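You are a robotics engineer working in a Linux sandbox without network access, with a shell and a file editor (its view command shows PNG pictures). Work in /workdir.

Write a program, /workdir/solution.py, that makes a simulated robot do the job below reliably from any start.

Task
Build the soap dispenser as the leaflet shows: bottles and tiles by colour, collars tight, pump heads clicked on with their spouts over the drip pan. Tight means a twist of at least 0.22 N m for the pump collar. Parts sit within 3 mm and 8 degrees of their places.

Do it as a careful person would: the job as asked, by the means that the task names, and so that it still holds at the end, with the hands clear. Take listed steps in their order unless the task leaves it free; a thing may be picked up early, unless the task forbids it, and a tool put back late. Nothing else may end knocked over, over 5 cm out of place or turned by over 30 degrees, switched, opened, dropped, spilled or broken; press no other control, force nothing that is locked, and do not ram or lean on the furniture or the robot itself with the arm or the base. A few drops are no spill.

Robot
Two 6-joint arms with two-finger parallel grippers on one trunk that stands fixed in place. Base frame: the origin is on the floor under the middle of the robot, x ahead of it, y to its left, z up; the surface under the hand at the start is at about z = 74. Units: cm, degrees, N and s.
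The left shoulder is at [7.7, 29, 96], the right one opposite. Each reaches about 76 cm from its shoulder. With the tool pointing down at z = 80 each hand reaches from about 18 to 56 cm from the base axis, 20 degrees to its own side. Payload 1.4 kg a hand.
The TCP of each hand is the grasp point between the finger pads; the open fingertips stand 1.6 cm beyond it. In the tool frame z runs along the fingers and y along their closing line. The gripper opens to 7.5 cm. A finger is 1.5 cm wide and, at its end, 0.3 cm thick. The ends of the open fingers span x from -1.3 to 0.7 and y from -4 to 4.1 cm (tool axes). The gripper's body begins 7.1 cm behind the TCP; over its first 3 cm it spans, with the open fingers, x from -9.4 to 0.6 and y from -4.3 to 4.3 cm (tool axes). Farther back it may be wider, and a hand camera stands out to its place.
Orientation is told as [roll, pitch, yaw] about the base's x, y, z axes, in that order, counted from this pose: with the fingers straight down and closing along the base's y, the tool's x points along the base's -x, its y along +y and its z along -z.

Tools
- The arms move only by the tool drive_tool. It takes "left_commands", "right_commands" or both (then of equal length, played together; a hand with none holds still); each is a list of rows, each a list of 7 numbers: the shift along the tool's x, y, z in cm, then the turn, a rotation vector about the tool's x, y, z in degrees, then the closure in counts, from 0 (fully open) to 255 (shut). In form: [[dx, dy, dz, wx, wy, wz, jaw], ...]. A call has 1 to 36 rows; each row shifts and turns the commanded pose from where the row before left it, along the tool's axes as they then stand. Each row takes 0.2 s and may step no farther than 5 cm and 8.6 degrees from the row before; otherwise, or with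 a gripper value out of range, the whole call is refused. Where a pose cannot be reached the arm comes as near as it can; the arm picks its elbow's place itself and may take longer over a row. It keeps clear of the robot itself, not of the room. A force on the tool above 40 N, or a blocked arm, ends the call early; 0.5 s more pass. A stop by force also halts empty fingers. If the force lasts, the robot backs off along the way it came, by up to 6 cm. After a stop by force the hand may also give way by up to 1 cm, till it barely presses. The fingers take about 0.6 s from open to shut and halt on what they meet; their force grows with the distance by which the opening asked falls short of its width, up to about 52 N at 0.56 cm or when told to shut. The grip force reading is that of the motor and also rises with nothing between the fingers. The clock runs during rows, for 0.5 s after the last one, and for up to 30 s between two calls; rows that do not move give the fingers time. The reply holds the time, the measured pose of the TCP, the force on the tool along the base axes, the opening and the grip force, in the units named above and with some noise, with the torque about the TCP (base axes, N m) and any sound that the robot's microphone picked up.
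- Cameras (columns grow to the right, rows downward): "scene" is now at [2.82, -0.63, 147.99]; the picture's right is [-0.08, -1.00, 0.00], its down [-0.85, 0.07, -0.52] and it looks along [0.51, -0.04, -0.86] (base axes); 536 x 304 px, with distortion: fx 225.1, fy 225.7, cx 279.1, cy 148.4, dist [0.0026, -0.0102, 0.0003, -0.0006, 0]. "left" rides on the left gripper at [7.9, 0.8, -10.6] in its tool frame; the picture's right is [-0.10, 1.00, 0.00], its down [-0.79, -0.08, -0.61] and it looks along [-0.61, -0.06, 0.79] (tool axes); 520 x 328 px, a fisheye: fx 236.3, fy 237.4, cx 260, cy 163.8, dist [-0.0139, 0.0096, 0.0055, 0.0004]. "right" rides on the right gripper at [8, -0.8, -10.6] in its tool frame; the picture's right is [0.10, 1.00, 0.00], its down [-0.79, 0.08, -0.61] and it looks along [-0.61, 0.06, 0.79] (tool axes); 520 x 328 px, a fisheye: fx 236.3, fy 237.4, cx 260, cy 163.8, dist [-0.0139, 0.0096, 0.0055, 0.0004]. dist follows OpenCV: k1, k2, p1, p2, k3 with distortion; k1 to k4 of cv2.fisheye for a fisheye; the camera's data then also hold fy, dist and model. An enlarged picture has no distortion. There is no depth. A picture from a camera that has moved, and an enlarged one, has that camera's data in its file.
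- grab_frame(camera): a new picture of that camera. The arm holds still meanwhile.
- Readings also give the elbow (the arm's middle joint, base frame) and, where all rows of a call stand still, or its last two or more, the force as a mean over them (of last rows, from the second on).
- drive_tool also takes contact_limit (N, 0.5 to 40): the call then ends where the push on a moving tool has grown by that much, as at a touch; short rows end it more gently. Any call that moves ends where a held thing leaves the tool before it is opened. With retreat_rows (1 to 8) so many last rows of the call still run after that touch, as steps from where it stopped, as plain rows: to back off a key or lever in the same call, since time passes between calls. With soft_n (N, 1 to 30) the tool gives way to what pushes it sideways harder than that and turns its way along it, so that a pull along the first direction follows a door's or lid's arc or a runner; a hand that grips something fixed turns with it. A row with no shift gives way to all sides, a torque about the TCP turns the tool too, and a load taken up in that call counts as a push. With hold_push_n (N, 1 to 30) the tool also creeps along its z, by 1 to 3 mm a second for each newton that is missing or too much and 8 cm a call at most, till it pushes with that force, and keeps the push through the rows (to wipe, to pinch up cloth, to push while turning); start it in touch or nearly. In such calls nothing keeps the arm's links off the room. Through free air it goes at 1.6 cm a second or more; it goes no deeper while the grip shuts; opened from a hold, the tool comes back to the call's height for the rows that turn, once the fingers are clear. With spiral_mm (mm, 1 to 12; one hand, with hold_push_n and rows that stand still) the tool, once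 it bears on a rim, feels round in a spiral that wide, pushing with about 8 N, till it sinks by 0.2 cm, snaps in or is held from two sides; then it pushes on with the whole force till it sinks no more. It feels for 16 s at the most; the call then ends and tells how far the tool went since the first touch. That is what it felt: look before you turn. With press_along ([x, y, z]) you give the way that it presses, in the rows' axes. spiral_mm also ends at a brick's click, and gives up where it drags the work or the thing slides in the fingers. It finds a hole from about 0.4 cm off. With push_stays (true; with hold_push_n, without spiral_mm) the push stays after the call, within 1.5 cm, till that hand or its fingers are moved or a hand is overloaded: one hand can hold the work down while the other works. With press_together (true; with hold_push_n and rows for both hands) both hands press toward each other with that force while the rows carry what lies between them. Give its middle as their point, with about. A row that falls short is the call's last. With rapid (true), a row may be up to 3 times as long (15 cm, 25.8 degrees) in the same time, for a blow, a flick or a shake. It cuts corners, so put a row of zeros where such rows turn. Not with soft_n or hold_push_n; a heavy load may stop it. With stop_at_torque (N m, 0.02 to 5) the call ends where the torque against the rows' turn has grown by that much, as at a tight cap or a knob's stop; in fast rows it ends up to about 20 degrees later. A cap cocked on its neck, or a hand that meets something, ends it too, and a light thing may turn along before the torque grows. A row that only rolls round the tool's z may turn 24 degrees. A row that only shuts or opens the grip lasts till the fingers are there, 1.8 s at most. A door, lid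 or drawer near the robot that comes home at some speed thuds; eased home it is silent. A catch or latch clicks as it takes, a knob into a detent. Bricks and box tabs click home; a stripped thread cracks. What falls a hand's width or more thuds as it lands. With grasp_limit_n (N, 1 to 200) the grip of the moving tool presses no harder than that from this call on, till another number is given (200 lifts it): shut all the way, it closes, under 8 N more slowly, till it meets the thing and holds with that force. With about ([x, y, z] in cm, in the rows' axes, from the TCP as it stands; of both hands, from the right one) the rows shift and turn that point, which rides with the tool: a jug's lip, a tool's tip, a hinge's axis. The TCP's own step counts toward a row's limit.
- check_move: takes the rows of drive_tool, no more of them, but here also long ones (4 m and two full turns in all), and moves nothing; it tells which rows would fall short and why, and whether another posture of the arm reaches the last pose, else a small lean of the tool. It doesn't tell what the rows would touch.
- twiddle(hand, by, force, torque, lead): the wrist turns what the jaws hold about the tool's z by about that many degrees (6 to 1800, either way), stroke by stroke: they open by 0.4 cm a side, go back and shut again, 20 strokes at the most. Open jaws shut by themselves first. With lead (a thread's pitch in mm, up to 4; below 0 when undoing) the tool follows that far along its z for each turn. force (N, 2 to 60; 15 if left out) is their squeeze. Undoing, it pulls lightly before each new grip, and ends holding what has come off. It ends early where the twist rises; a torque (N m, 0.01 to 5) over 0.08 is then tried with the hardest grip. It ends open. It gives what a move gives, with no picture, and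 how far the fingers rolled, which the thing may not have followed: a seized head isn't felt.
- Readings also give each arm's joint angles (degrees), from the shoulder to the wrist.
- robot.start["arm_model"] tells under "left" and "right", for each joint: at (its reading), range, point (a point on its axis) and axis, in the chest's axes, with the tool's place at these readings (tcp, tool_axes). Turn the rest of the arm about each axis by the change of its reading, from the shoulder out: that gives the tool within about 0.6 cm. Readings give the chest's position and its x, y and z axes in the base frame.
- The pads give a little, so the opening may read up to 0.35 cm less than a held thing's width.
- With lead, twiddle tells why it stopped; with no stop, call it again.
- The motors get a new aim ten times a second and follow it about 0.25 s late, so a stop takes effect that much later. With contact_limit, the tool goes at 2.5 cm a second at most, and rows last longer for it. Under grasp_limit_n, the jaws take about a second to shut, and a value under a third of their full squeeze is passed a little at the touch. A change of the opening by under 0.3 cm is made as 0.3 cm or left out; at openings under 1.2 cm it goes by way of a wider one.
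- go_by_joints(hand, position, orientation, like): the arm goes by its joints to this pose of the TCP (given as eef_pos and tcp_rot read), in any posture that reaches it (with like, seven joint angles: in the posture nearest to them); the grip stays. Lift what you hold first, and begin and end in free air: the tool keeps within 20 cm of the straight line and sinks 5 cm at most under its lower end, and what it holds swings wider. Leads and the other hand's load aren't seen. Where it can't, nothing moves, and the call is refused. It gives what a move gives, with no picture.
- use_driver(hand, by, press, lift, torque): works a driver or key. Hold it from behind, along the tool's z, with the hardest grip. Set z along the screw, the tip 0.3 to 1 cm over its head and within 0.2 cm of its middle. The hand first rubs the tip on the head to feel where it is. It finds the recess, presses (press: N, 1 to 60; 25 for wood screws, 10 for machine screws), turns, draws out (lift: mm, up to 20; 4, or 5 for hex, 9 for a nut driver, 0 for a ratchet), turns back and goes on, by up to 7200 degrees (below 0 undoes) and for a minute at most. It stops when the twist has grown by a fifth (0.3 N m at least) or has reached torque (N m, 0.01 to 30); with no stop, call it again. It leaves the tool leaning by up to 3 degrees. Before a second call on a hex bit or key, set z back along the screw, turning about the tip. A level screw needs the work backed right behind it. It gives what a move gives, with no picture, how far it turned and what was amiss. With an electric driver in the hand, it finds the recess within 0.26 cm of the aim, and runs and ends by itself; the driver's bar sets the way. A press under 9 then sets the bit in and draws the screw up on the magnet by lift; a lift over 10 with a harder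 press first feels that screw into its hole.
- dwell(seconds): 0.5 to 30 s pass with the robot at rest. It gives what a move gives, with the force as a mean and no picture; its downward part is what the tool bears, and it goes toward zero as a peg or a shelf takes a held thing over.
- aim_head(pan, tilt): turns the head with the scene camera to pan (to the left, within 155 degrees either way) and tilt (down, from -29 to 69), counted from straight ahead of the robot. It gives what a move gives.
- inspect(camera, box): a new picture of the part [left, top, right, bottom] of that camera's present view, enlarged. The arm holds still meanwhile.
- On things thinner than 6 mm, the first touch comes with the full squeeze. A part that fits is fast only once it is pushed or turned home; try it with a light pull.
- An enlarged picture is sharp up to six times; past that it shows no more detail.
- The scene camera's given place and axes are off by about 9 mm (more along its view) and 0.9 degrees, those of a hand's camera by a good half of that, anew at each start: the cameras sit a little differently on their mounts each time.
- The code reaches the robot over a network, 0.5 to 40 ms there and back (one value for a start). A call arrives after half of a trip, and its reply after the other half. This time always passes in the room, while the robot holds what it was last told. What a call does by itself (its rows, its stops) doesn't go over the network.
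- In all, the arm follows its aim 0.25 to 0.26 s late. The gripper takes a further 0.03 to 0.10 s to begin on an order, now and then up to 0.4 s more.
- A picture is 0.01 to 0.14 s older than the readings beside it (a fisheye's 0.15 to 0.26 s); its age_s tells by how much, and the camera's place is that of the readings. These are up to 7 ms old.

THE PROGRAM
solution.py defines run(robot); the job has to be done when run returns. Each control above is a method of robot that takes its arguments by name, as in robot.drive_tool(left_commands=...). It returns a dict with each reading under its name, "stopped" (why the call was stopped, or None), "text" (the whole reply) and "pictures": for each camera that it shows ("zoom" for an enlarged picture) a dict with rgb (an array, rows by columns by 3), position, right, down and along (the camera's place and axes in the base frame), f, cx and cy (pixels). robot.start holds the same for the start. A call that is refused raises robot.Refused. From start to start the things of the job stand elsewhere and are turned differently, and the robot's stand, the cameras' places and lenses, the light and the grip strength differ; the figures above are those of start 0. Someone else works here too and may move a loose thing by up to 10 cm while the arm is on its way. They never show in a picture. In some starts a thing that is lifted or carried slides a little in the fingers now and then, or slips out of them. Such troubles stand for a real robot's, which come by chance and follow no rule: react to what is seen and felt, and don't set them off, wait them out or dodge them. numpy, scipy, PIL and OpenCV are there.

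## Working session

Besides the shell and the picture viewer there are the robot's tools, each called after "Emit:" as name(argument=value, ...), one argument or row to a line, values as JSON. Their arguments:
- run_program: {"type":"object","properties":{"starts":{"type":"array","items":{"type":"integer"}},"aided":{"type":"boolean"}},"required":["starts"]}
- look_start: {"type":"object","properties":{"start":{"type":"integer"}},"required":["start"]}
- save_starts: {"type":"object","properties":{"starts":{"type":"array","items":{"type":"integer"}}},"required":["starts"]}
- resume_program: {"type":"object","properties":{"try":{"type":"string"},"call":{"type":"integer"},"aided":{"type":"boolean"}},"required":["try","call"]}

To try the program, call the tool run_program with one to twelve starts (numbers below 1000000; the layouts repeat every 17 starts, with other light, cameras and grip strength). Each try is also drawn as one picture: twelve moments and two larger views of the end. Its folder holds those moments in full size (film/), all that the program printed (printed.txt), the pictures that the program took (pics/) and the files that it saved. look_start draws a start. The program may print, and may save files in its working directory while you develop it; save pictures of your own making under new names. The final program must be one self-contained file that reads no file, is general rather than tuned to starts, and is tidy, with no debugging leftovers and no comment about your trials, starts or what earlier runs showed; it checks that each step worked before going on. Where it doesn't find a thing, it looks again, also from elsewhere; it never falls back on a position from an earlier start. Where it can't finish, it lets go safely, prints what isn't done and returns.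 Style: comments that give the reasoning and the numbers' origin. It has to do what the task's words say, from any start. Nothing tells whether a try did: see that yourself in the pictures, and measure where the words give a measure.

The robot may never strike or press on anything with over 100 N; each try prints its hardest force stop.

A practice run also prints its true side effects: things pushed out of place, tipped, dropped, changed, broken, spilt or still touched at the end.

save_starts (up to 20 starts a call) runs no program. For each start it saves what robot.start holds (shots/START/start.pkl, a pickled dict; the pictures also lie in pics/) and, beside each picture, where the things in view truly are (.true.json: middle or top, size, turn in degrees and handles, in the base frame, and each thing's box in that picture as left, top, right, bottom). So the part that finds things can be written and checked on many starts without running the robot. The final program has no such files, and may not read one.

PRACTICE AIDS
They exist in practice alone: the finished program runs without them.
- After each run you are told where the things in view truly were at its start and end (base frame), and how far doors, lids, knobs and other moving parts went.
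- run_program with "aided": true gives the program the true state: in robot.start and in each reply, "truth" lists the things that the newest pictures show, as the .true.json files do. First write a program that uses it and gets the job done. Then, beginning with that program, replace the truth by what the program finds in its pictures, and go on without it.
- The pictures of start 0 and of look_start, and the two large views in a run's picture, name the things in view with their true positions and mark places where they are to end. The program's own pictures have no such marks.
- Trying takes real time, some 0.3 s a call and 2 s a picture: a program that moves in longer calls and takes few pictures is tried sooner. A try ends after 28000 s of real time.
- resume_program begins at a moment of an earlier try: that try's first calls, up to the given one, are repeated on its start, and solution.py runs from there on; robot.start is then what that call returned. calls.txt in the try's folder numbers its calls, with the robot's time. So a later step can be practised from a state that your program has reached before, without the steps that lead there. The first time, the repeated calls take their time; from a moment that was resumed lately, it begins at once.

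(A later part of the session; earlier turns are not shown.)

```bash
cd /workdir && cat src/model.py src/parts.py src/find.py
```

```text
# ----------------------------------------------------------------------------
# The kit's shapes (cm), measured in enlarged pictures from many sides
# ----------------------------------------------------------------------------

def block(lo, hi, paint, **more):
    return Solid([(x, y, z) for x in (lo[0], hi[0]) for y in (lo[1], hi[1]) for z in (lo[2], hi[2])],
                 paint, **more)


def lathe(profile, paint, at=(0, 0), sides=36, **more):
    """An upright round solid through the given (radius, height) pairs."""
    turns = np.arange(sides) * 2 * np.pi / sides
    return Solid([(at[0] + r * math.cos(t), at[1] + r * math.sin(t), z) for r, z in profile for t in turns],
                 paint, **more)


def rod(a, b, radius, paint):
    """A round bar between two points of the x-z plane."""
    a, b = np.array(a, float), np.array(b, float)
    up = np.cross((b - a) / np.linalg.norm(b - a), [0, 1, 0])
    return Solid([p + radius * (math.cos(t) * up + [0, math.sin(t), 0])
                  for p in (a, b) for t in np.arange(16) * np.pi / 8], paint)


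def rounded(lo, hi, radius, paint):
    """A block with rounded edges."""
    q = np.radians([0, 30, 60, 90])
    octant = [(math.cos(a) * math.cos(b), math.sin(a) * math.cos(b), math.sin(b)) for a in q for b in q[:3]]
    middle, half = (np.array(hi) + lo) / 2, (np.array(hi) - lo) / 2
    return Solid([middle + np.array([i, j, k]) * (half - radius + radius * np.array(d))
                  for d in octant + [(0, 0, 1)] for i in (-1, 1) for j in (-1, 1) for k in (-1, 1)], paint)


def hole(radius, z, y=0.0):
    """A hole in a level face. Only its rim counts, as anything may show through it."""
    return lathe([(radius, z - 0.01), (radius, z + 0.01)], 'other', (0, y))


def board(low, high, **more):
    """The leaflet between two heights. It is an A3 sheet that leans back by 30 degrees."""
    return Solid([(z * math.tan(math.radians(30)) + x, y, z) for z in (low, high) for x in (0, 0.3)
                  for y in (21.1, -21.1)], 'white', spacing=0.6, **more)


def fence(x, y, half_x, half_y, wall, height, lead):
    """Four dark walls on the base round a rectangle, with a lead-in along their inner top edge."""
    top = BASE_TOP + height
    section = [(0, BASE_TOP), (wall, BASE_TOP), (wall, top), (lead, top), (0, top - 2 * lead)]
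    walls = []
    for s in (-1, 1):
        walls.append([(x + s * (half_x + d), y + e * (half_y + wall), z) for d, z in section for e in (-1, 1)])
        walls.append([(x + e * (half_x + wall), y + s * (half_y + d), z) for d, z in section for e in (-1, 1)])
    return [Solid(corners, 'dark') for corners in walls]


# The kit's frame: origin on the mat under the middle socket, x to the back, y to the left.
BASE_TOP, PITCH, SLOT_X, PAN_X, POST_Y = 1.55, 6.6, -3.8, -7.1, 10.4
SOCKET_Y = (PITCH, 0.0, -PITCH)
MAT_THICKNESS, MAT_LO, MAT_HI = 0.9, (-24.7, -38.7), (7.7, 38.2)
SHOULDER, BOTTLE_TOP = 8.0, 10.6
RACK_TOP, RACK_HOLES = 10.6, (5.5, 0.0, -5.5)

BASE = [rounded((-9.7, -11.62, 0), (3.35, 11.62, BASE_TOP), 0.33, 'marble'),
        *fence(PAN_X, 0, 1.68, 9.08, 0.3, 0.38, 0.1),
        *(wall for y in SOCKET_Y for wall in fence(0, y, 2.35, 2.35, 0.4, 1.4, 0.125)),
        *(wall for y in SOCKET_Y for wall in fence(SLOT_X, y, 0.3, 2.25, 0.3, 0.8, 0.1)),
        *(lathe([(0.39, BASE_TOP), (0.39, 10.6), (0.24, 10.75)], 'chrome', (0, y), 20)
          for y in (POST_Y, -POST_Y))]
MAT = [block((*MAT_LO, -MAT_THICKNESS), (*MAT_HI, 0), 'mat', spacing=0.6),
       block((-28, -62, -3), (35, 62, -MAT_THICKNESS), 'table', mute=True, spacing=50)]
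RACK = [block((-1.55, -9, RACK_TOP - 0.6), (1.55, 9, RACK_TOP), 'wood'),
        *(block((-1.55, y - 0.39, 0), (1.55, y + 0.39, RACK_TOP - 0.6), 'wood') for y in (8.61, -8.61))]
LEAFLET = [board(0, 12), board(12, 32, mute=True)]
TILE_STAND = [block((x - 0.2, -1.5, 0), (x + 0.2, 1.5, 0.7), 'wood') for x in (-0.6, 0.6)]

# Each part's frame has its origin under its middle and stands as the part does when built in.
# The insert's origin is under its flange; the head's is under its hub, the spout along -x.
DOT = {c: [lathe([(1.2, 0), (1.2, 0.01)], c)] for c in COLOURS}
TILE = {c: [block((-0.25, -2.2, 0), (0.25, 2.2, 2.97), c, spacing=0.12)] for c in COLOURS}
BOTTLE = {c: [rounded((-2.29, -2.29, 0), (2.29, 2.29, SHOULDER - 0.03), 0.5, c),
              lathe([(1.24, SHOULDER - 0.03), (1.24, BOTTLE_TOP - 0.03)], c, spacing=0.12)] for c in COLOURS}
# The pan's walls mirror the mat, so only its rim can be relied on.
PAN = [block((-1.6, -9, 1.47), (1.6, 9, 1.5), 'steel'), block((-1.59, -8.99, 0), (1.59, 8.99, 1.47), 'other', mute=True)]
YOKE = [block((-2.1, -11.4, 0), (2.1, 11.4, 0.8), 'dark'), *(hole(1.4, 0.8, y) for y in SOCKET_Y),
        *(hole(0.65, 0.8, y) for y in (POST_Y, -POST_Y))]
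INSERT = [lathe([(0.08, -9.85), (0.21, -9.55), (0.21, -3.75)], 'white', sides=16),
          lathe([(0.21, -3.75), (0.75, -2.8), (0.75, 0)], 'white', spacing=0.12),
          lathe([(1.17, 0), (1.17, 0.2)], 'white'),
          lathe([(0.6, 0.2), (0.6, 1.6)], 'white', spacing=0.1),
          lathe([(0.35, 1.6), (0.35, 2.95), (0.27, 3.05)], 'white', sides=20, spacing=0.1)]
COLLAR = [lathe([(1.645, 0), (1.645, 1.95), (1.62, 2)], 'chrome', sides=64, spacing=0.12),
          hole(0.66, 2), hole(1.3, 0)]
HEAD = [lathe([(1.15, 0), (1.15, 1.7), (1.0, 1.85)], 'dark', sides=48, spacing=0.12),
        rod((-1, 0, 1.3), (-4.52, 0, 1.3), 0.285, 'dark'),
        rod((-4.52, 0, 1.3), (-5.18, 0, 0.81), 0.285, 'dark')]


# The hand, in the tool's frame. A finger's sections: z, x of its slanted edge, and the y of its
# inner and outer face counted from its pad.
SECTIONS = [(1.42, -0.6, 0, 0.28), (-1.24, -2.85, 0.06, 0.77), (-3.35, -4.63, 0.2, 1.64), (-5.2, -7.5, 0.4, 2.5)]
FINGERS = [[Solid([(x, side * y, z) for z, back, inner, outer in SECTIONS[k:k + 2]
                   for x in (0.63, back) for y in (inner, outer)], 'dark', spacing=0.15) for k in range(3)]
           + [block((-9.4, min(side * 0.4, side * 3), -6.6), (0.8, max(side * 0.4, side * 3), -5.0), 'dark', mute=True)]
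           for side in (1, -1)]
PALM = [block((-9.4, -4.6, -8.9), (0.9, 4.6, -5.9), 'dark', mute=True)]
WRIST = [lathe([(2.9, -15), (2.9, -8.9)], 'dark', (-4.4, 0), 12, spacing=1.5),
         block((-10, -4.5, -24), (2, 4.5, -15), 'dark', spacing=1.5),
         block((-1.5, -0.9, -12.5), (7, 0.9, -11.3), 'dark', spacing=1.0)]
CAMERA = block((-1.3, -1.3, -2.4), (1.3, 1.3, 0.1), 'dark', spacing=0.8)  # in the camera's own frame
# Points over the hand's surface, too dense for a post to slip between them.
FINGER_SKIN = np.array([(x, y, z) for z in np.arange(1.55, -6.7, -0.5)
                        for back, inner, outer in [[np.interp(-z, -np.array(SECTIONS)[:, 0], column)
                                                    for column in np.array(SECTIONS)[:, 1:].T]]
                        for x in np.linspace(back, 0.63, int((1.8 - back) / 0.6))
                        for y in ((inner, (inner + outer) / 2, outer) if x == back else (outer,))])
BODY_SKIN = np.vstack([[(x, y, -5.9 if abs(y) < 2 else -5.0) for x in np.linspace(-9.4, 0.9, 18) for y in np.linspace(-4.6, 4.6, 16)],
                       PALM[0].points[::4], *(s.points for s in WRIST)])
PAD = np.array([0, 0, 0.7])  # the point between the pads that is put on a part's grip point
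PLATE = [block((-10, -45, 84), (17.5, 45, 90), 'other', mute=True, spacing=50)]  # it carries the arms


# ----------------------------------------------------------------------------
# The parts: how each may lie, how it is gripped and how it goes in
# ----------------------------------------------------------------------------

class Rest:
    """A way to lie on level ground: turned by turn, with the point at that height over the ground.
    Within half of period either way it looks different from each side. stand is what holds it up."""

    def __init__(self, period, turn=(0, 0, 0), point=(0, 0, 0), height=0.0, stand=(), leaning=False):
        self.pose = up(height) @ pose(R=rot(turn)) @ pose(-np.array(point, float))
        self.period, self.stand, self.leaning = period, list(stand), leaning

    def yaws(self, step):
        return np.arange(0, max(self.period, 1), step) - self.period / 2


class Kind:
    """shapes: solids by colour. rests: how it lies as laid out; tumbles: how else, after a fall.
    grips: (point, tool's yaws, width, reluctance) in the part's frame. turns: the yaws in which it
    may be built in. entry: how far it goes down into its seat. squeeze: the grip in N."""
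    TILTS = (-135, -120, -105, -90, -75, -60, -45, -30, -15, 0, 10, 20, 28, 35, 42, 48, 54, 60, 75, 90, 105, 120, 135)

    def __init__(self, name, shapes, rests, tumbles, grips, turns, entry, squeeze=30):
        self.name, self.shapes, self.rests, self.tumbles = name, shapes, rests, tumbles
        self.turns, self.entry, self.squeeze = turns, entry, squeeze
        self.grasps, self.widths, self.reluctance = (np.array(column) for column in zip(*(
            (tool(point, yaw, tilt) @ pose(-PAD), width, cost)
            for point, yaws, width, cost in grips for yaw in yaws for tilt in self.TILTS)))


ROUND, SQUARE = tuple(range(0, 360, 15)), (0, 90, 180, 270)
# The fingertips end about 1 cm under a grip point, which sets the grip points' least heights. Long
# parts are best taken on the camera's side of their middle, so that it sees their near end.
TILES = Kind('tile', TILE, [Rest(180, stand=TILE_STAND)], [Rest(180), Rest(180, (0, 90, 0), (0, 0, 1.5), 0.25)],
             [((0, 0, 2.45), (0, 180), 4.4, 0), ((0, 0, 2.45), (90, 270), 0.5, 6),
              ((0.8, 0, 2.6), (0, 180), 4.4, 15), ((-0.8, 0, 2.6), (0, 180), 4.4, 15)], (0,), 0.8)
PANS = Kind('drip pan', {None: PAN}, [Rest(180)], [],
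            [((0, -side * y, 1.6), (side * 90,), 3.2, cost) for y, cost in ((2.5, 0), (0, 2), (5, 2), (-3, 5))
             for side in (1, -1)], (0, 180), 0.4)
BOTTLES = Kind('bottle', BOTTLE, [Rest(90), Rest(360, (0, 90, 0), (0, 0, 5), 2.29),
                                  *(Rest(360, turn, leaning=True) for turn in ((15, 0, 0), (11, 11, 0)))], [],
               [((0, 0, 9.5), ROUND, 2.5, 0), ((0, 0, 6.2), SQUARE, 4.6, 3)], SQUARE, 1.4)
YOKES = Kind('yoke', {None: YOKE}, [Rest(180, height=0.9)], [Rest(180)],
             [((0, -side * y, 1.15), (side * 90,), 4.2, cost) for y, cost in ((3.3, 0), (0, 1), (6.6, 2))
              for side in (1, -1)], (0, 180), BOTTLE_TOP - SHOULDER, squeeze=45)
INSERTS = Kind('pump insert', {None: INSERT}, [], [Rest(360, (0, 84.3, 0), (0, 0, -3.4), 0.83)],
               [((0, 0, 1.5), ROUND, 1.2, 0)], ROUND, 9.85)
COLLARS = Kind('collar', {None: COLLAR}, [Rest(0)], [Rest(360, (0, 90, 0), (0, 0, 1), 1.65), Rest(0, (0, 180, 0), height=2)],
               [((0, 0, 1.45), ROUND, 3.3, 0), ((0, 0, 0.9), ROUND, 3.3, 6)], ROUND, 3.8)
HEADS = Kind('pump head', {None: HEAD}, [Rest(360)],
             [Rest(360, (0, 180, 0), height=1.85), *(Rest(360, (side * 90, 0, 0), (0, 0, 0.9), 1.15) for side in (1, -1))],
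             [((0, 0, z), (yaw, yaw + 180), 2.3, (yaw / 50) ** 2 + cost) for yaw in range(-60, 61, 15)
              for z, cost in ((1.35, 0), (0.8, 6))], (0,), 1.0, squeeze=45)


class Part:
    def __init__(self, kind, colour=None, T=None):
        self.kind, self.colour, self.solids = kind, colour, kind.shapes[colour]
        self.name = f'{colour} {kind.name}' if colour else kind.name
        self.T = T  # None while it has not been found
        self.last = None  # the pose in which it was lost
        self.built = self.fallen = False
        corners = np.vstack([s.box for s in self.solids])
        self.middle = (corners.min(0) + corners.max(0)) / 2
        self.size = max(4.5, 1.1 * np.linalg.norm(corners - self.middle, axis=1).max())
        self.keyed = 0 if kind in (INSERTS, COLLARS, HEADS) else corners[:, 1].max()  # the lever of a wrong yaw
        self.points = np.vstack([s.points[::6] for s in self.solids])

    @property
    def body(self):
        return self.solids, self.T

    @property
    def draw(self):
        """How far it has to be lifted to come free."""
        return self.kind.entry + 0.5 if self.kind is INSERTS and lean_of(self.T) < 30 else 1.5


# ----------------------------------------------------------------------------
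# Finding things anywhere on the table
# ----------------------------------------------------------------------------

TABLE_TOP = 74.0  # as the task gives it


def on_level(view, pixels, z):
    """Where the rays through the pixels meet the level z."""
    eye, rays = view.T[:3, 3], view.rays(pixels)
    return eye + rays * ((z - eye[2]) / np.minimum(rays[:, 2:], -1e-3))


def panorama(robot):
    """One large picture of all that the arms can reach, joined from six enlarged ones."""
    whole = View(robot.grab_frame(camera='scene')['pictures']['scene'])
    reach = whole.project(np.array([(x, side * y, TABLE_TOP + z) for side in (1, -1)
                                    for x, y, z in ((19, 58, 0), (78, 50, 12))]))
    low, high = reach.min(0), reach.max(0)
    size = min(((high - low) / (3, 2) / whole.size).max(), 0.3) * whole.size
    low = np.clip((low + high) / 2 - size * (1.5, 1), 0.04 * size, whole.size - size * (3.04, 2.04))
    pieces = []
    for place in itertools.product(range(3), range(2)):
        box = np.r_[low + size * place - 0.03 * size, low + size * place + 1.03 * size]
        picture = robot.inspect(camera='scene', box=[*map(float, box)])['pictures']['zoom']
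        # Each picture has its own exposure; the whole one serves as the measure.
        left, top, right, bottom = box.round().astype(int)
        gain = whole.rgb[top:bottom, left:right].mean((0, 1)) / picture['rgb'].mean((0, 1))
        pieces.append((View(picture), gain))
    focal = np.mean([view.focal for view, _ in pieces])
    origin = np.max([view.centre / view.focal * focal for view, _ in pieces], 0)
    extent = np.max([(view.size - view.centre) / view.focal * focal for view, _ in pieces], 0) + origin
    rgb = np.zeros((*extent.astype(int)[::-1], 3), np.float32)
    for view, gain in pieces:
        scale = focal / view.focal
        cv2.warpAffine(np.float32(view.rgb * gain), np.c_[np.diag(scale), origin - scale * view.centre],
                       rgb.shape[1::-1], rgb, borderMode=cv2.BORDER_TRANSPARENT)
    return View(dict(picture, rgb=rgb.clip(0, 255).astype(np.uint8), f=focal,
                     cx=origin[0] + 0.5, cy=origin[1] + 0.5))


def kit_bodies(kit, order):
    """What is fixed to the mat, with the sockets' dots in the given order of colours."""
    return [(BASE, kit), (MAT, kit)] + [(DOT[c], kit @ pose((0, y, BASE_TOP))) for c, y in zip(order, SOCKET_Y)]


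def place_head(view, kit, order, others=()):
    """Sets the head camera's pose right by the kit; gives the share of the kit's rim that it sees."""
    for errors in ([1.0, 1.0, 1.5, 0.9, 0.9, 1.5], [0.1] * 6):  # the task's 9 mm and 0.9 degrees, and more
        H = lever(kit[:3, 3] - view.T[:3, 3]) @ np.kron(np.eye(2), view.T[:3, :3])
        fit = Fit([view], kit_bodies(kit, order), list(others), pose(kit[:3, 3]), H @ spread(errors) @ H.T)
        note('place_head', fit.delta, fit.support, fit.count, fit=fit)  #DBG
        view.T = inv(fit.motion) @ view.T
    return fit.support if fit.count > 100 else 0.0


def find_kit(view):
    """The kit's pose and its dots' colours from left to right, or None. Sets the view right."""
    hues, dots = tint(view.image)[..., 1:], []
    level = TABLE_TOP + MAT_THICKNESS + BASE_TOP
    for colour, depth in itertools.product(COLOURS, (0.55, 0.3)):  # strong light makes a dot pale
        hue = TINTS[PAINT[colour], 1:]
        like = (hues @ hue > depth * hue @ hue) & (hues @ hue > 0.7 * np.linalg.norm(hue) * np.linalg.norm(hues, axis=2))
        _, _, stats, middles = cv2.connectedComponentsWithStats(like.astype(np.uint8))
        for p, pixels in zip(on_level(view, middles[1:], level), stats[1:, cv2.CC_STAT_AREA]):
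            area = pixels * np.sum((p - view.T[:3, 3]) ** 2) / view.focal.prod()
            if 1.8 < area < 8:  # a dot measures 4.5 square cm
                dots.append((colour, p))
    rows = []
    for row in itertools.permutations(dots, 3):
        order, (left, middle, right) = zip(*row)
        flaw = abs(np.linalg.norm(left - right) - 2 * PITCH) + np.linalg.norm(left + right - 2 * middle)
        if len(set(order)) == 3 and left[1] > right[1] and flaw < 2:
            rows.append((flaw, order, middle, math.degrees(math.atan2(right[0] - left[0], left[1] - right[1]))))
    told = view.T
    for _, order, middle, yaw in sorted(rows, key=lambda row: row[0])[:20]:
        kit, view.T = pose(middle - (0, 0, BASE_TOP), rot([0, 0, yaw])), told
        if place_head(view, kit, order) > 0.55:
            # The kit lies level on the table, which tells the camera's tilt and height. Its other
            # errors cannot be told from the kit's own place, so they stay as the robot gives them.
            back = spin(yaw_of(told @ inv(view.T)))
            back[:2, 3] = told[:2, 3] - apply(back, view.T[:3, 3])[:2]
            view.T = back @ view.T
            return back @ kit, order
    view.T = told
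    return None


def ground(kit, p):
    """The height of the mat or the table at a point."""
    x, y = (p[:2] - kit[:2, 3]) @ kit[:2, :2]
    return kit[2, 3] - MAT_THICKNESS * (not (MAT_LO[0] < x < MAT_HI[0] and MAT_LO[1] < y < MAT_HI[1]))


def leeway(kit, solids, T):
    """How far a thing at T may be from lying flat (cm and degrees): across the mat's edge it can lean."""
    corners = apply(T, np.vstack([s.box for s in solids]))
    feet = corners[corners[:, 2] < corners[:, 2].min() + 1.2]
    flat = len({ground(kit, p + d) for p in feet for d in ((0.4, 0.4, 0), (-0.4, -0.4, 0))}) == 1
    return (0.05, 0.3, 0.3) if flat else (0.4, 8, 8)


class Finder:
    """Searches a view for solids that lie on the table, among the edges that known bodies leave unexplained."""
    SECTORS, CELL = 16, 8.0  # edge directions told apart; cm over which a thing looks much the same

    def __init__(self, view, kit):
        self.view, self.kit = view, kit
        gx, gy = (cv2.Sobel(view.image, cv2.CV_32F, *d) for d in ((1, 0), (0, 1)))
        strongest = (gx ** 2 + gy ** 2).argmax(2)[..., None]
        gx, gy = (np.take_along_axis(g, strongest, 2)[..., 0] for g in (gx, gy))
        v, u = np.nonzero(cv2.Canny(gx.astype(np.int16), gy.astype(np.int16), 14, 24, L2gradient=True))
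        across = np.c_[gx[v, u], gy[v, u]] / np.hypot(gx[v, u], gy[v, u])[:, None]
        self.uv, self.across = np.tile(np.c_[u, v], (2, 1)), np.vstack([across, -across])
        # At half size: where the picture has another colour than the bare mat or table.
        tints = tint(cv2.copyMakeBorder(view.image, 0, 2, 0, 2, cv2.BORDER_REPLICATE)[:view.size[1] + 1:2, :view.size[0] + 1:2])
        pixels = 2.0 * np.indices(tints.shape[:2])[::-1].reshape(2, -1).T
        paint = cast([(MAT, kit)], view.T[:3, 3], view.rays(pixels))[1].reshape(tints.shape[:2])
        self.covered = np.ones(paint.shape, np.float32)
        for bare in (paint == PAINT['mat'], paint == PAINT['table']):
            if bare.any():
                unlike = np.linalg.norm((tints[bare] - np.median(tints[bare], 0)) / [0.3, 0.05, 0.05], axis=1)
                self.covered[bare] = np.clip(unlike - 1, 0, 1)

    def sector(self, across):
        return np.rint(np.arctan2(across[:, 1], across[:, 0]) * self.SECTORS / (2 * np.pi)).astype(int) % self.SECTORS

    def evidence(self, paint, known):
        """For each edge direction, a half-size picture of where a thing of that paint may end."""
        view = self.view
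        inner, beyond = (cast(known, view.T[:3, 3], view.rays(self.uv + k * self.across))[1] for k in (-3, 3))
        # In front of a known body, only a vivid thing of another colour can be told from it.
        new = np.isin(inner, [PAINT['mat'], PAINT['table']]) & (inner == beyond)
        new |= (inner != paint) & (list(PAINTS)[paint] in COLOURS)
        maps = np.zeros((self.SECTORS, *(view.size[::-1] // 2 + 1)), np.float32)
        for some in np.array_split(np.nonzero(new)[0], new.sum() // 20000 + 1) if new.any() else ():
            edges = dict(uv=self.uv[some].astype(float), across=self.across[some], beyond=beyond[some],
                         paint=np.full(len(some), paint), crease=np.zeros(len(some), bool))
            marks = np.minimum(edge_marks(view, edges, 1)[0].max(1) / 0.6, 1)
            u, v = (self.uv[some] // 2).T
            for turn, share in ((-1, 0.8), (0, 1), (1, 0.8)):
                np.maximum.at(maps, ((self.sector(edges['across']) + turn) % self.SECTORS, v, u), share * marks)
        return np.array([np.maximum(cv2.dilate(m, np.ones((3, 3))), 0.7 * cv2.dilate(m, np.ones((5, 5)))) for m in maps])

    def guesses(self, maps, solids, rest):
        """Scores and poses in which the solids' outline would lie on unexplained edges."""
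        view, limit, busy = self.view, np.array(maps.shape[:0:-1]) - 1, (maps > 0.5).sum(0)
        shown = [s for s in solids if not s.mute]
        core = np.vstack([s.middle + share * (s.corners[::len(s.corners) // 8] - s.middle)
                          for s in shown if s.paint == shown[0].paint for share in (0.25, 0.6)])
        corners = apply(rest.pose, np.vstack([s.box for s in shown]))
        radius, height = np.linalg.norm(corners[:, :2], axis=1).max(), corners[:, 2].max()
        cube = np.array(list(itertools.product((-1, 1), (-1, 1), (0, 1))))
        for x, y in itertools.product(np.arange(-25, 24, self.CELL), np.arange(-52, 53, self.CELL)):
            p = apply(self.kit, (x, y, 0))
            p[2] = ground(self.kit, p)
            if rest.leaning and len({ground(self.kit, p + 0.8 * self.CELL * d) for d in cube}) == 1:
                continue
            middle = p + (0, 0, height / 2)
            anchor = view.project(middle)
            span = (view.project(middle + cube * (0.55 * self.CELL, 0.55 * self.CELL, 0)) - anchor) // 2
            low, high = span.min(0).astype(int), span.max(0).astype(int)
            box = view.project(p + cube * (radius, radius, height)) // 2
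            (left, top), (right, bottom) = np.clip([box.min(0) + low, box.max(0) + high], 0, limit).astype(int)
            if not view.shows(anchor, -20) or busy[top:bottom, left:right].sum() < 8 * np.ptp(box, axis=0).sum():
                continue
            shifts = np.mgrid[low[0]:high[0] + 2:2, low[1]:high[1] + 2:2].reshape(2, -1).T
            poses = [pose(p) @ spin(yaw) @ rest.pose for yaw in rest.yaws(min(15, 40 / radius))]  # 7 mm at the rim
            scores = np.zeros((len(poses), len(shifts)))
            for score, T in zip(scores, poses):
                edges = outline(view, [(solids, T)], [(rest.stand, T)], gap=max(4, 1.2 * radius), whole=True)
                if len(edges['uv']) >= 10:
                    (u, v), (i, j) = (np.clip((pixels // 2).astype(int) + shifts[:, None], 0, limit).T
                                      for pixels in (edges['uv'], view.project(apply(T, core))))
                    outward = edges['across'] * np.where(edges['paint'] == PAINT['other'], -1, 1)[:, None]  # holes
                    score += maps[self.sector(outward)[:, None], v, u].mean(0) * np.minimum(self.covered[j, i].mean(0) / 0.6, 1)
            places = on_level(view, anchor + 2 * shifts, middle[2])
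            while scores.max() > 0.35:
                k, n = np.unravel_index(scores.argmax(), scores.shape)
                there = on_level(view, anchor + 2 * shifts[n], ground(self.kit, places[n]) + height / 2)[0]
                yield scores[k, n], pose(there - middle) @ poses[k]
                scores[:, np.linalg.norm(places - places[n], axis=1) < max(radius, 2.3)] = 0

    def find(self, solids, rests, known, most=1):
        """The poses of up to so many such things, each with the one of the rests that it lies in."""
        middles, maps = np.array([s.middle for s in solids]), self.evidence(solids[0].paint, known)
        guesses = [(score, T, rest) for rest in rests for score, T in self.guesses(maps, solids, rest)
                   if clearance(apply(T, middles)[None], known)[0] > -0.1
                   and (not rest.leaning or leeway(self.kit, solids, T)[1] > 1)]
        fits = []
        for score, T, rest in sorted(guesses, key=lambda guess: -guess[0])[:3 + 4 * most]:
            if any(apart(T, U)[0] < 0.5 and rank > 0.55 for rank, U, _ in fits):
                continue
            loose = leeway(self.kit, solids, T)
            for spreads in ([0.6, 0.6, *loose, 12], [0.2, 0.2, *loose, 4]):
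                fit = Fit([self.view], [(solids + rest.stand, T)], known, pose(apply(T, middles[0])), spread(spreads), small=True)
                T = fit.motion @ T
            note('guess', score, T[:3, 3], yaw_of(T), fit.delta, fit.support, fit.score, fit.count)  #DBG
            if fit.support > 0.5 and fit.support * score > 0.4 and fit.count >= 12:
                fits.append((fit.score * score ** 2, T, rest))
        found = []
        for _, T, rest in sorted(fits, key=lambda fit: -fit[0]):
            if len(found) < most and clearance(apply(T, middles)[None], [(solids, U) for U, _ in found])[0] > 0.2:
                found.append((T, rest))
        return found
```

```bash
cd /workdir && cat src/hand.py
```

```text
# ----------------------------------------------------------------------------
# One arm with its gripper and camera
# ----------------------------------------------------------------------------

class Trouble(Exception):
    """A step did not go as meant."""


class Slipped(Trouble):
    """A part has left the fingers."""


# The readings miss the hand's true pose by up to a centimetre and several degrees. A Kalman filter
# learns the causes from what the hand's camera sees. Its state, six numbers each: the joints' zero
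# errors, their sag under the arm's weight, half their play, a rest that changes from place to place
# (all in degrees), and the pose of the arm's foot in the frame in which the kit was first seen.
ZERO, SAG, PLAY, REST, FOOT = (slice(6 * k, 6 * k + 6) for k in range(5))
USUAL_ERRORS = np.r_[np.zeros(6), 0, -0.3, -0.3, -1.1, -2.6, 0, 0.2, 0.12, 0.12, 0.12, 0.22, 0.38, np.zeros(12)]
REST_SPREAD = np.array([0.17, 0.17, 0.22, 0.35, 0.35, 0.4])
ERROR_SPREAD = np.r_[0.8, 0.8, 1.2, 2.2, 2.5, 3.2, 0.01, 1, 1, 0.6, 1.3, 0.01,
                     0.1, 0.08, 0.08, 0.08, 0.12, 0.2, REST_SPREAD, 1.1, 1.2, 0.4, 0.2, 0.2, 0.8]
FULL_OPENING = 7.5


def counts(opening):
    return int(round(255 * (1 - min(opening / FULL_OPENING, 1))))


class Hand:
    def __init__(self, robot, name):
        start = robot.start
        self.robot, self.name, self.side = robot, name, 1 if name == 'left' else -1
        self.chain = Chain(start['arm_model'][name],
                           pose(start['chest position'], np.array(start['chest axes']).T))
        self.errors, self.cov = USUAL_ERRORS.copy(), spread(ERROR_SPREAD)
        self.motors = np.array(start[name + '_joint angles'], float)[Chain.JOINTS]
        self.slack = np.zeros(6)  # where each joint stands in its play, from -1 to 1
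        self.jaw = 0
        # While it holds a part: that part, its pose in the tool's frame as gripped and as last
        # seen, and the opening that it was gripped at.
        self.held = self.grip = self.hold = self.gripped = None
        self.take(start)
        self.aim, self.lead = self.motors, self.slack  # the same two, as last commanded
        self.mount = inv(self.reading) @ View(start['pictures'][name]).T

    # -- where the hand is

    def take(self, reply, by_way_of=()):
        """Takes in the readings after a move that went through the given motor angles."""
        self.reply = reply
        self.reading = pose(reply[self.name + '_eef_pos'], rpy(*reply[self.name + '_tcp_rot']) @ DOWN)
        self.width = reply[self.name + '_width']
        self.force = np.array(reply.get(self.name + '_mean force', reply[self.name + '_contact_force']))
        self.torque = np.array(reply[self.name + '_moment'])
        before = self.motors
        now = self.chain.ik(self.reading, np.array(reply[self.name + '_joint angles'], float)[Chain.JOINTS])[0]
        for q in (*by_way_of, now):
            self.slack = np.clip(self.slack + (q - self.motors) / self.play, -1, 1)
            self.motors = q
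        # The rest fades over some 25 degrees of joint travel; a little of it is new at each move.
        fade = np.ones(len(self.errors))
        fade[REST] = math.exp(-0.015 - np.linalg.norm(now - before) / 25)
        self.errors *= fade
        self.cov = self.cov * np.outer(fade, fade) + np.diag((1 - fade ** 2) * ERROR_SPREAD ** 2)

    @property
    def play(self):
        return np.maximum(self.errors[PLAY], 0.02)

    def levers(self, q):
        """The leverage of the hand's weight on each joint, as a share of the most it can be."""
        T, points, axes = self.chain.frames(q)
        weight = (T @ [-4.4, 0, -12, 1])[..., None, :3]
        weight = weight + np.array([0.5, 0.5, 0.5, 0, 0, 0])[:, None] * (points[..., 3:4, :] - weight)
        return np.cross(axes, weight - points)[..., 2] / [30, 30, 25, 10, 10, 5]

    def bias(self, q):
        return self.errors[ZERO] + self.errors[REST] + self.errors[SAG] * self.levers(q)

    @property
    def joints(self):
        """The joints' true angles."""
        return self.motors + self.bias(self.motors) - self.play * self.slack

    @property
    def aimed(self):
        """The joints' true angles if they followed their command exactly."""
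        return self.aim + self.bias(self.aim) - self.play * self.lead

    def poses(self, joints):
        return twist(self.errors[FOOT]) @ self.chain.fk(joints)

    @property
    def pose(self):
        return self.poses(self.joints)

    def solve(self, T, near=None):
        """Joint angles for true poses, and how much room they leave (below 0: out of reach).

        Room is the least distance from a joint's stop. The elbow is straight at about 14 degrees,
        where the hand cannot be steered outward; it counts as stopped at 22, and at 146, past
        which the robot refuses to fold it."""
        q, miss = self.chain.ik(inv(twist(self.errors[FOOT])) @ T, near)
        motors = q - self.bias(q)
        low, high = self.chain.range.T.copy()
        low[2], high[2] = 22, 146
        return q, np.where(miss < 0.02, np.minimum(motors - low, high - motors).min(-1), -1 - miss)

    def points(self, width):
        """Points all over the hand at that opening (tool frame), to keep off other things."""
        return np.vstack([*(FINGER_SKIN * (1, side, 1) + (0, side * width / 2, 0) for side in (1, -1)),
                          BODY_SKIN, apply(self.mount, CAMERA.points)])

    def bodies(self, T):
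        """The gripper as bodies, for the tool at T."""
        return [(finger, T @ pose((0, side * self.width / 2, 0))) for side, finger in zip((1, -1), FINGERS)
                ] + [(PALM, T)]

    # -- moving

    def drive(self, path, still=1, trim=0.0, **options):
        """Drives through the true joint angles of path, a row each, then stands for some rows.

        Each joint is led across its play where it turns round. The robot makes up for most of
        its last miss by itself; trim is a further share of it, for moves in free air."""
        for first in range(0, max(len(path), 1), 30):
            stretch = path[first:first + 30]
            joints, slack, motors = self.aimed, self.lead, []
            origin = self.aim + trim * np.clip(self.motors - self.aim, -0.6, 0.6) * (len(stretch) > 0)
            for q in stretch:
                moves = np.abs(q - joints) > np.where((q - joints) * slack > 0, 0, 0.04)
                joints, slack = np.where(moves, q, joints), np.where(moves, np.sign(q - joints), slack)
                motors.append(joints - self.bias(joints - self.errors[ZERO]) + self.play * slack)
            stations = self.chain.fk(np.array([origin, *motors]))
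            steps = [*untwist(inv(stations[:-1]) @ stations[1:])]
            steps += [np.zeros(6)] * (still if first + 30 >= len(path) else 0)
            try:
                reply = self.robot.drive_tool(**{self.name + '_commands': [
                    [*map(float, step), self.jaw] for step in steps]}, **options)
            except self.robot.Refused as why:
                raise Trouble(f'a move was refused ({why})')
            whole = not reply['stopped'] and not any('as far as the arm can' in key for key in reply)
            self.take(reply, motors[:-1] if whole else ())
            self.aim, self.lead = ([origin, *motors][-1], slack) if whole else (self.motors, self.slack)
            trace(self, stations[-1], len(steps), options)  #DBG
            if self.held and self.width < 0.45 * self.gripped:
                raise Slipped(f'the {self.held.name} slipped out of the fingers')
            if not whole:
                return False
        return True

    def line(self, T, pace=2.5):
        """Joint angles along the straight way to T, about pace cm or twice as many degrees apart."""
        start = self.poses(self.aimed)
        distance, angle = apart(start, T)
        count = max(1, math.ceil(max(distance, angle / 2) / pace))
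        path, room = self.solve(np.array([between(start, T, k / count) for k in range(1, count + 1)]),
                                np.tile(self.joints, (count, 1)))
        if room.min() < -1.5:
            raise Trouble('a pose is out of reach')
        return path

    def move(self, T, pace=2.5, **options):
        return self.drive(self.line(T, pace), **options)

    def lift(self, height, pace=1.0, still=2, **options):
        """Moves straight up (or down) from where the hand is aimed."""
        return self.move(up(height) @ self.poses(self.aimed), pace, still=still, **options)

    def turn(self, T, angle, sink=0.0, **options):
        """Turns about the upright through the tool's pads at T by angle, and ends sink lower than T."""
        axis = pose(apply(T, PAD))
        start = self.poses(self.aimed)
        first, drop = yaw_of(start @ inv(T)), (T - start)[2, 3]
        first += 360 * round((angle - first) / 360)
        shares = np.linspace(0, 1, math.ceil(abs(angle - first) / 6) + 1)[1:]
        poses = [up(-drop - min(4 * share, 1) * (sink - drop)) @ axis @ spin(first + share * (angle - first)) @ inv(axis) @ T
                 for share in shares]
        path = [self.joints]
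        for goal in poses:
            path.append(self.solve(goal, path[-1])[0])
        return self.drive(path[1:], **options)

    def approach(self, T):
        """Comes down to T from 1.2 cm above with a run-up in every joint, so that friction and
        play always stand the same way, and as they will on the way farther down."""
        path = self.line(up(1.2) @ T)
        down = self.solve(np.array([up(h) @ T for h in (1.2, 0.7, 0.3, 0)]), np.tile(path[-1], (4, 1)))[0]
        travel = down[0] - down[-1]
        run_up = np.maximum([0.6, 0.6, 0.6, 0.8, 1.0, 1.5] - np.abs(travel), 0) * np.where(travel > -0.02, 1, -1)
        if not self.drive([*path[:-1], *(down + np.outer([1, 0.5, 0.15, 0], run_up))], still=2, trim=0.15):
            raise Trouble('the arm was stopped: ' + str(self.reply['stopped']))

    def set_jaws(self, opening, **options):
        self.jaw = counts(opening)
        self.drive([], still=2, **options)

    # -- looking

    def look(self, at=None, size=0.0):
        """A picture, and an enlarged one of the ball of that size round the point at."""
        T = self.pose @ self.mount
        views = [View(self.robot.grab_frame(camera=self.name)['pictures'][self.name], T)]
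        if at is not None:
            middle = views[0].project(at)
            half = np.clip(views[0].focal[0] * size / np.linalg.norm(at - T[:3, 3]), 45, 130)
            low = np.clip(middle - half, 0, views[0].size - 2 * half)
            box = [*map(float, low), *map(float, low + 2 * half)]
            views.append(View(self.robot.inspect(camera=self.name, box=box)['pictures']['zoom'], T))
        return views

    def calibrate(self):
        """Finds where the camera sits on the hand from the fingers' outlines at two openings."""
        views, bodies = [], []
        for opening in (2.0, 6.0):
            self.set_jaws(opening)
            self.drive([], still=2)
            views.append(self.look(apply(self.pose, (0, 0, -1)), 4.4)[1])
            bodies.append(self.bodies(np.eye(4)))
        # The task gives the camera's error as some 5 mm and half a degree.
        cov = spread([0.5, 0.5, 0.5, 0.35, 0.35, 0.35])
        for view, fingers in [*zip(views, bodies)]:
            view.T = self.mount
            fit = Fit([view], fingers, [], self.mount, cov)
            note('calibrate', self.name, fit.delta, fit.support, fit=fit)  #DBG
            if fit.support > 0.5:
                self.mount, cov = inv(fit.motion) @ self.mount, fit.cov + spread([0.01] * 6)

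    def effects(self):
        """How each of the errors shifts and turns the tool (base axes)."""
        T, J = self.chain.jacobian(self.joints)
        return np.hstack([J, J * self.levers(self.motors), -J * self.slack, J, lever(T[:3, 3])])

    def doubt(self, point):
        """The covariance of the hand's pose, as a motion about that point."""
        H = lever(point - self.pose[:3, 3]) @ self.effects()
        return H @ self.cov @ H.T

    def locate(self, views, known, others, learn=True):
        """Finds the tool's true pose from the known bodies in the views, and sets the views right.

        Under a load the arm gives in ways that say nothing of its errors: then learn is False."""
        T, H = self.pose, self.effects()
        for more in (0 if learn else 2, 12):  # a second try allows for a larger error
            cov = self.cov.copy()
            cov[REST, REST] += more * spread(REST_SPREAD)
            prior = H @ cov @ H.T + spread([0.01] * 3 + [0.04] * 3)
            fit = self.sight = Fit(views, known, others, pose(T[:3, 3]), prior)
            note('locate', self.name, -fit.delta, 'sd', np.sqrt(np.diag(prior))[:3], np.sqrt(np.diag(fit.cov))[:3], round(fit.support, 2), fit.count, fit=fit)  #DBG
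            if fit.support > 0.6:
                break
        if fit.support < 0.45 or fit.count < 25:
            return None
        T = inv(fit.motion) @ T
        if learn:
            gain = cov @ H.T @ inv(prior)
            self.errors -= gain @ fit.delta
            self.cov = cov - gain @ (prior - fit.cov) @ gain.T
            self.errors[FOOT] = untwist(T @ inv(self.chain.fk(self.joints)))  # what the linear step left
        for view in views:
            view.T = T @ self.mount
        return T
```

```bash
cd /workdir && cat src/job.py
```

```text
# ----------------------------------------------------------------------------
# The workplace: what stands where, and the ways between
# ----------------------------------------------------------------------------

class Plan:
    """A hand, its pose in the part's frame, the part's width there, the part's pose at the end, how
    far it goes down into that place, and whether that is its seat or only a stop on the way."""

    def __init__(self, hand, grasp, width, goal, entry, final, cost):
        self.hand, self.grasp, self.width = hand, grasp, width
        self.goal, self.entry, self.final, self.cost = goal, entry, final, cost


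def tilt_of(T):
    return np.degrees(np.arccos(np.clip(-T[..., 2, 2], -1, 1)))


class Workplace:
    PARKING = (27, 47, 101)  # for the left hand: beside the work and out of the head camera's way

    def __init__(self, robot):
        self.robot = robot
        self.hands = [Hand(robot, 'left'), Hand(robot, 'right')]
        self.kit = self.order = self.rack = None
        self.scenery = []  # bodies that are known well enough to take bearings from
        self.clutter = [(PLATE, np.eye(4))]  # bodies that are only in the way
        # Those that hide the most come first, as they are looked for in this order.
        self.parts = [*(Part(BOTTLES, c) for c in COLOURS), Part(YOKES), Part(PANS), *(Part(TILES, c) for c in COLOURS),
                      *(Part(kind) for kind in (INSERTS, HEADS, COLLARS) for _ in SOCKET_Y)]

    def bodies(self, but=None):
        return self.scenery + self.clutter + [p.body for p in self.parts if p is not but and p.T is not None]

    # -- planning

    def rate(self, hand, poses, widths, rise, bodies):
        """A cost for working at each of the tool poses and coming down to it from rise higher up
        (inf where the arm cannot, or the hand would touch something)."""
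        widths = np.broadcast_to(widths, poses.shape[:-2])
        costs = np.full(widths.shape, np.inf)
        upright = (tilt_of(poses) < 62) & (np.abs(poses[..., 2, 1]) < 0.3)
        if not upright.any():
            return costs
        # A round part offers the same pose many times over.
        _, first, again = np.unique(np.c_[poses[upright].reshape(-1, 16), widths[upright]].round(3) + 0.0,
                                    axis=0, return_index=True, return_inverse=True)
        poses, widths = poses[upright][first], widths[upright][first]
        cost, room, fit = np.full(len(poses), np.inf), np.full(len(poses), np.inf), np.arange(len(poses))
        for height in (0, rise):
            if len(fit):
                room[fit] = np.minimum(room[fit], hand.solve(up(height) @ poses[fit])[1])
                fit = fit[room[fit] > 1.5]
        for width in np.unique(widths[fit]):
            alike = fit[widths[fit] == width]
            for some in np.array_split(alike, len(alike) // 200 + 1):
                points = hand.points(width) @ poses[some, :3, :3].swapaxes(1, 2) + poses[some, None, :3, 3]
                gap = np.min([clearance(points + (0, 0, height), bodies, 1.0) for height in (0, 1.5, 4)], 0)
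                cost[some] = np.where(gap > 0.05, 4 * (1 - gap) ** 2 + np.maximum(16 - room[some], 0) ** 2 / 50, np.inf)
        costs[upright] = (cost + 0.7 * (tilt_of(poses) / 30) ** 2)[again.ravel()]
        return costs

    def plan(self, part, seat, entry, stops=()):
        """The first leg of the best way to bring the part to its seat, or None. On the way it may
        be set down twice, at any of the stops (pose, entry), and be taken again by either hand."""
        kind, places = part.kind, [*stops, (seat, entry)]
        goals = np.array([[T @ spin(turn) for turn in kind.turns] for T, _ in places])
        rise = max(e for _, e in places) + 2
        opening = np.minimum(kind.widths + 1.6, FULL_OPENING)
        taking, placing = [], []  # hand, place, (turn,) grasp
        for hand in self.hands:
            there = self.rate(hand, goals[:, :, None] @ kind.grasps, kind.widths + 0.8, rise, self.bodies(part))
            here = self.rate(hand, part.T @ kind.grasps, opening, max(part.draw + 2, 4), self.bodies())
            taking.append(np.vstack([here, there[:-1, 0]]) + kind.reluctance + 3)
            placing.append(there)
        taking, placing = np.array(taking), np.array(placing)
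        arriving = placing.min(2)
        legs = np.array([(leaving[:, None] + arriving).min((0, 2)) for leaving in taking.swapaxes(0, 1)])
        onward = np.r_[np.full(len(stops), np.inf), 0]  # from each place to the seat
        for _ in range(2):
            onward[:-1] = (legs[1:] + onward).min(1)
        total = taking[:, None, None, 0] + placing + onward[:, None, None]
        h, place, turn, g = np.unravel_index(total.argmin(), total.shape)
        if np.isfinite(total.min()):
            return Plan(self.hands[h], kind.grasps[g], kind.widths[g], goals[place, turn], places[place][1],
                        place == len(stops), total.min())
        return None

    def free_places(self, part, count):
        """So many poses in which the part could be set down on the open mat, spread at random."""
        rests = [rest for rest in part.kind.rests + part.kind.tumbles if not rest.stand and not rest.leaning
                 and abs(apply(rest.pose, part.points)[:, 2].min()) < 0.1]
        if lean_of(part.T) < 30:  # what stands the right way up stays so
            rests = [rest for rest in rests if lean_of(rest.pose) < 30]
        rng, others, places = np.random.default_rng(count), self.bodies(part), []
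        for _ in range(40 * count if rests else 0):
            x, y = rng.uniform(np.add(MAT_LO, 3), np.subtract(MAT_HI, 3))
            T = self.kit @ pose((x, y, 0)) @ spin(rng.uniform(0, 360)) @ rests[len(places) % len(rests)].pose
            points = apply(T, part.points)
            if (T[0, 3] > 27 and leeway(self.kit, part.solids, T)[1] < 1 and len(places) < count
                    and clearance(points[None], [b for b in others if b[0] is not MAT], 3)[0] > 2.5):
                places.append((T, 0.3))
        return places

    # -- moving

    def travel(self, hand, T):
        """Goes to T: straight up, across by the joints, and straight down, as low as is clear."""
        start, (goal, room) = hand.aimed, hand.solve(T)
        if room < -1.5:
            raise Trouble('a pose is out of reach')
        ends = hand.poses(np.array([start, goal]))
        points = hand.points(hand.width)
        if hand.held:
            points = np.vstack([points, apply(hand.hold, hand.held.points)])
        bodies, routes = self.bodies(hand.held), []
        for rise in (0, 2, 5, 8, 12, 16, 21):
            legs = []
            for q, end in zip((start, goal), ends):
                height = ends[:, 2, 3].max() + rise - end[2, 3] if rise else 0
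                count = math.ceil(height / 1.5)
                legs.append([q])
                for k in range(1, count + 1):
                    higher, room = hand.solve(up(height * k / count) @ end, legs[-1][-1])
                    if room < 0:  # out of reach as it stands: raise the shoulder and let the tool tip up
                        higher = legs[-1][-1] - [0, 1.6, 0, 0, 0, 0]
                    legs[-1].append(higher)
            count = math.ceil(np.abs(legs[0][-1] - legs[1][-1]).max() / 2) + 1
            path = np.array([*legs[0][:-1], *np.linspace(legs[0][-1], legs[1][-1], count + 1), *legs[1][-2::-1]])
            poses = hand.poses(path)
            gap = clearance(points @ poses[:, :3, :3].swapaxes(1, 2) + poses[:, None, :3, 3], bodies, 2.5)
            # Near its ends the way can be no freer than they are.
            away = np.linalg.norm(poses[:, None, :2, 3] - ends[:, :2, 3], axis=2) + 0.1 * np.abs(path[:, None, 5] - path[[0, -1], 5])
            wanted = np.minimum((gap[[0, -1]] - 0.3 + 0.4 * away).min(1), 2.4)
            routes.append(((gap - wanted).min(), path, poses))
            if routes[-1][0] >= 0:
                break
        lack, path, poses = max(routes, key=lambda route: route[0])
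        note('travel', hand.name, T[:3, 3], 'rise', rise, 'lack', lack)  #DBG
        # Rows of up to 3.5 cm or 7 degrees (17 cm a second), shorter at both ends.
        steps = np.maximum(*(np.linalg.norm(part, axis=1) / most for part, most in
                             zip(np.split(untwist(inv(poses[:-1]) @ poses[1:]), 2, axis=1), (3.5, 7))))
        along = np.r_[0, np.cumsum(steps + 1e-6)]
        count = math.ceil(along[-1]) + 2
        pace = np.minimum(np.minimum(np.arange(count) + 1, count - np.arange(count)) / 3, 1)
        marks = np.cumsum(pace) * along[-1] / pace.sum()
        if not hand.drive(np.array([np.interp(marks, along, angles) for angles in path.T]).T, still=2, trim=0.2):
            raise Trouble('the arm was stopped on its way: ' + str(hand.reply['stopped']))

    def park(self, *hands):
        for hand in hands:
            T = tool(np.multiply(self.PARKING, (1, hand.side, 1)), 0, 5)
            if apart(hand.pose, T)[0] > 4:
                self.travel(hand, T)

    def use(self, hand):
        """Gets the other arm out of this hand's way."""
        self.park(*(other for other in self.hands if other is not hand))

    def hover(self, hand, at, height, yaw):
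        """Points the fingers at a place from that much higher up, about at that yaw, if the arm can."""
        choices = list(itertools.product((0, -15, 15, -30, 30), (-10, 0, 10, 20, 30, 40)))
        poses = np.array([tool(at, yaw + more, tilt) @ up(-height / math.cos(math.radians(tilt))) for more, tilt in choices])
        cost = self.rate(hand, poses, hand.width, 0, self.bodies()) + [(more / 20) ** 2 for more, _ in choices]
        if np.isfinite(cost.min()):
            self.use(hand)
            self.travel(hand, poses[cost.argmin()])
        return np.isfinite(cost.min())

    # -- looking

    def survey(self, hand, at=None, size=0.0, learn=True):
        """Takes pictures and finds the hand's pose from what stands firm. Gives the views."""
        views = hand.look(at, size)
        if hand.held:
            hand.held.T = hand.pose @ hand.hold
        known = self.scenery + [p.body for p in self.parts if p.built]
        loose = [p.body for p in self.parts if not p.built and p.T is not None]
        hand.locate(views, known, self.clutter + loose + hand.bodies(hand.pose), learn)
        return views

    def fit(self, hand, part, views, T, pivot, prior):
        others = self.bodies(part) + hand.bodies(views[0].T @ inv(hand.mount))
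        fit = Fit(views, [(part.solids, T)], others, pivot, prior, small=True)
        note('fit', part.name, fit.delta, np.sqrt(np.diag(fit.cov)), 'sup', fit.support, 'score', fit.score, fit.count, fit=fit)  #DBG
        return fit

    def measure(self, hand, part, *spreads):
        """Looks for the part near where it is thought to be, within each of the spreads (cm and
        degrees) in turn, and tells whether it is there."""
        middle = apply(part.T, part.middle)
        views = self.survey(hand, middle, part.size)
        for sigma in spreads:
            fit = self.fit(hand, part, views, part.T, pose(middle), spread(sigma) + hand.doubt(middle))
            if fit.support > 0.55 and fit.count >= 15:
                part.T = fit.motion @ part.T
                return True
        return False

    def look_over(self, view, hands=()):
        """Searches a view for whatever has not been found yet."""
        finder = Finder(view, self.kit)
        arms = [body for hand in hands for body in hand.bodies(view.T @ inv(hand.mount))]
        if not any(solids is LEAFLET for solids, _ in self.clutter):
            self.clutter += [(LEAFLET, T) for T, _ in finder.find(LEAFLET, [Rest(60)], self.bodies() + arms)]
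        if self.rack is None:
            for self.rack, _ in finder.find(RACK, [Rest(180)], self.bodies() + arms):
                self.scenery.append((RACK, self.rack))
                for part, y in zip((p for p in self.parts if p.kind is INSERTS), RACK_HOLES):
                    part.T = self.rack @ pose((0, y, RACK_TOP))  # each is measured before it is taken
        for name in dict.fromkeys(p.name for p in self.parts if p.T is None):
            lost = [p for p in self.parts if p.name == name and p.T is None]
            kind, solids = lost[0].kind, lost[0].solids
            rests = kind.rests + kind.tumbles * any(p.fallen for p in lost)
            for part, (T, rest) in zip(lost, finder.find(solids, rests, self.bodies() + arms, len(lost))):
                if rest.stand:
                    self.clutter.append((rest.stand, T))
                if kind is TILES:  # its outline does not tell its face and top: take it as turned the least
                    twins = [T @ pose(part.middle, rot(turn)) @ pose(-part.middle) for turn in np.vstack([np.zeros(3), 180 * np.eye(3)])]
                    T = max(twins, key=lambda U: np.trace(U[:3, :3].T @ (self.kit if part.last is None else part.last)[:3, :3]))
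                part.T = T
                note('FOUND', part.name, T[:3, 3], yaw_of(T), lean_of(T))  #DBG

    def find_kit(self):
        """Finds the kit and all that can be seen of its parts with the head camera."""
        self.park(*self.hands)
        for pan, tilt in ((0, 60), (15, 52), (-15, 52), (0, 68)):
            self.robot.aim_head(pan=pan, tilt=tilt)
            view = panorama(self.robot)
            found = find_kit(view)
            if found:
                self.kit, self.order = found
                self.scenery = kit_bodies(*found)
                self.look_over(view)
                return
        raise Trouble('the base with its three dots is not to be seen')

    def take_bearings(self, hand):
        """Learns the errors of a hand's camera and arm from its fingers and from the base, seen from three sides."""
        hand.calibrate()
        seen = 0
        for yaw in (-20, -60, 15, -40, 0, 35):
            if seen < 3 and self.hover(hand, apply(self.kit, (-3, 4 * hand.side, 0)), 19, yaw * hand.side):
                self.survey(hand)
                seen += hand.sight.support > 0.6
        if not seen:
            raise Trouble(f"the {hand.name} hand's camera does not find the base")

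    def search(self, done):
        """Looks for what is missing until done() is true: with the head, then with the hands from place to place."""
        self.park(*self.hands)
        view = panorama(self.robot)
        place_head(view, self.kit, self.order, self.bodies()[len(self.scenery):])
        self.look_over(view)
        self.search_by_hand(done)

    def search_by_hand(self, done):
        wanted = [p.kind for p in self.parts if p.T is None]
        sides = (1, -1) if set(wanted) & {TILES, PANS, BOTTLES, YOKES} else (-1, 1)  # parts are laid out by kind
        for side, (x, y, yaw) in itertools.product(sides, ((-20, 28, 0), (4, 28, 0), (-20, 5, -30), (10, 40, 20), (-15, 45, 30))):
            hand, at = self.hands[side < 0], apply(self.kit, (x, side * y, 0))
            at[0] = max(at[0], 27)
            if not done() and self.hover(hand, at, 24, side * yaw):
                self.look_over(self.survey(hand)[0], [hand])
```

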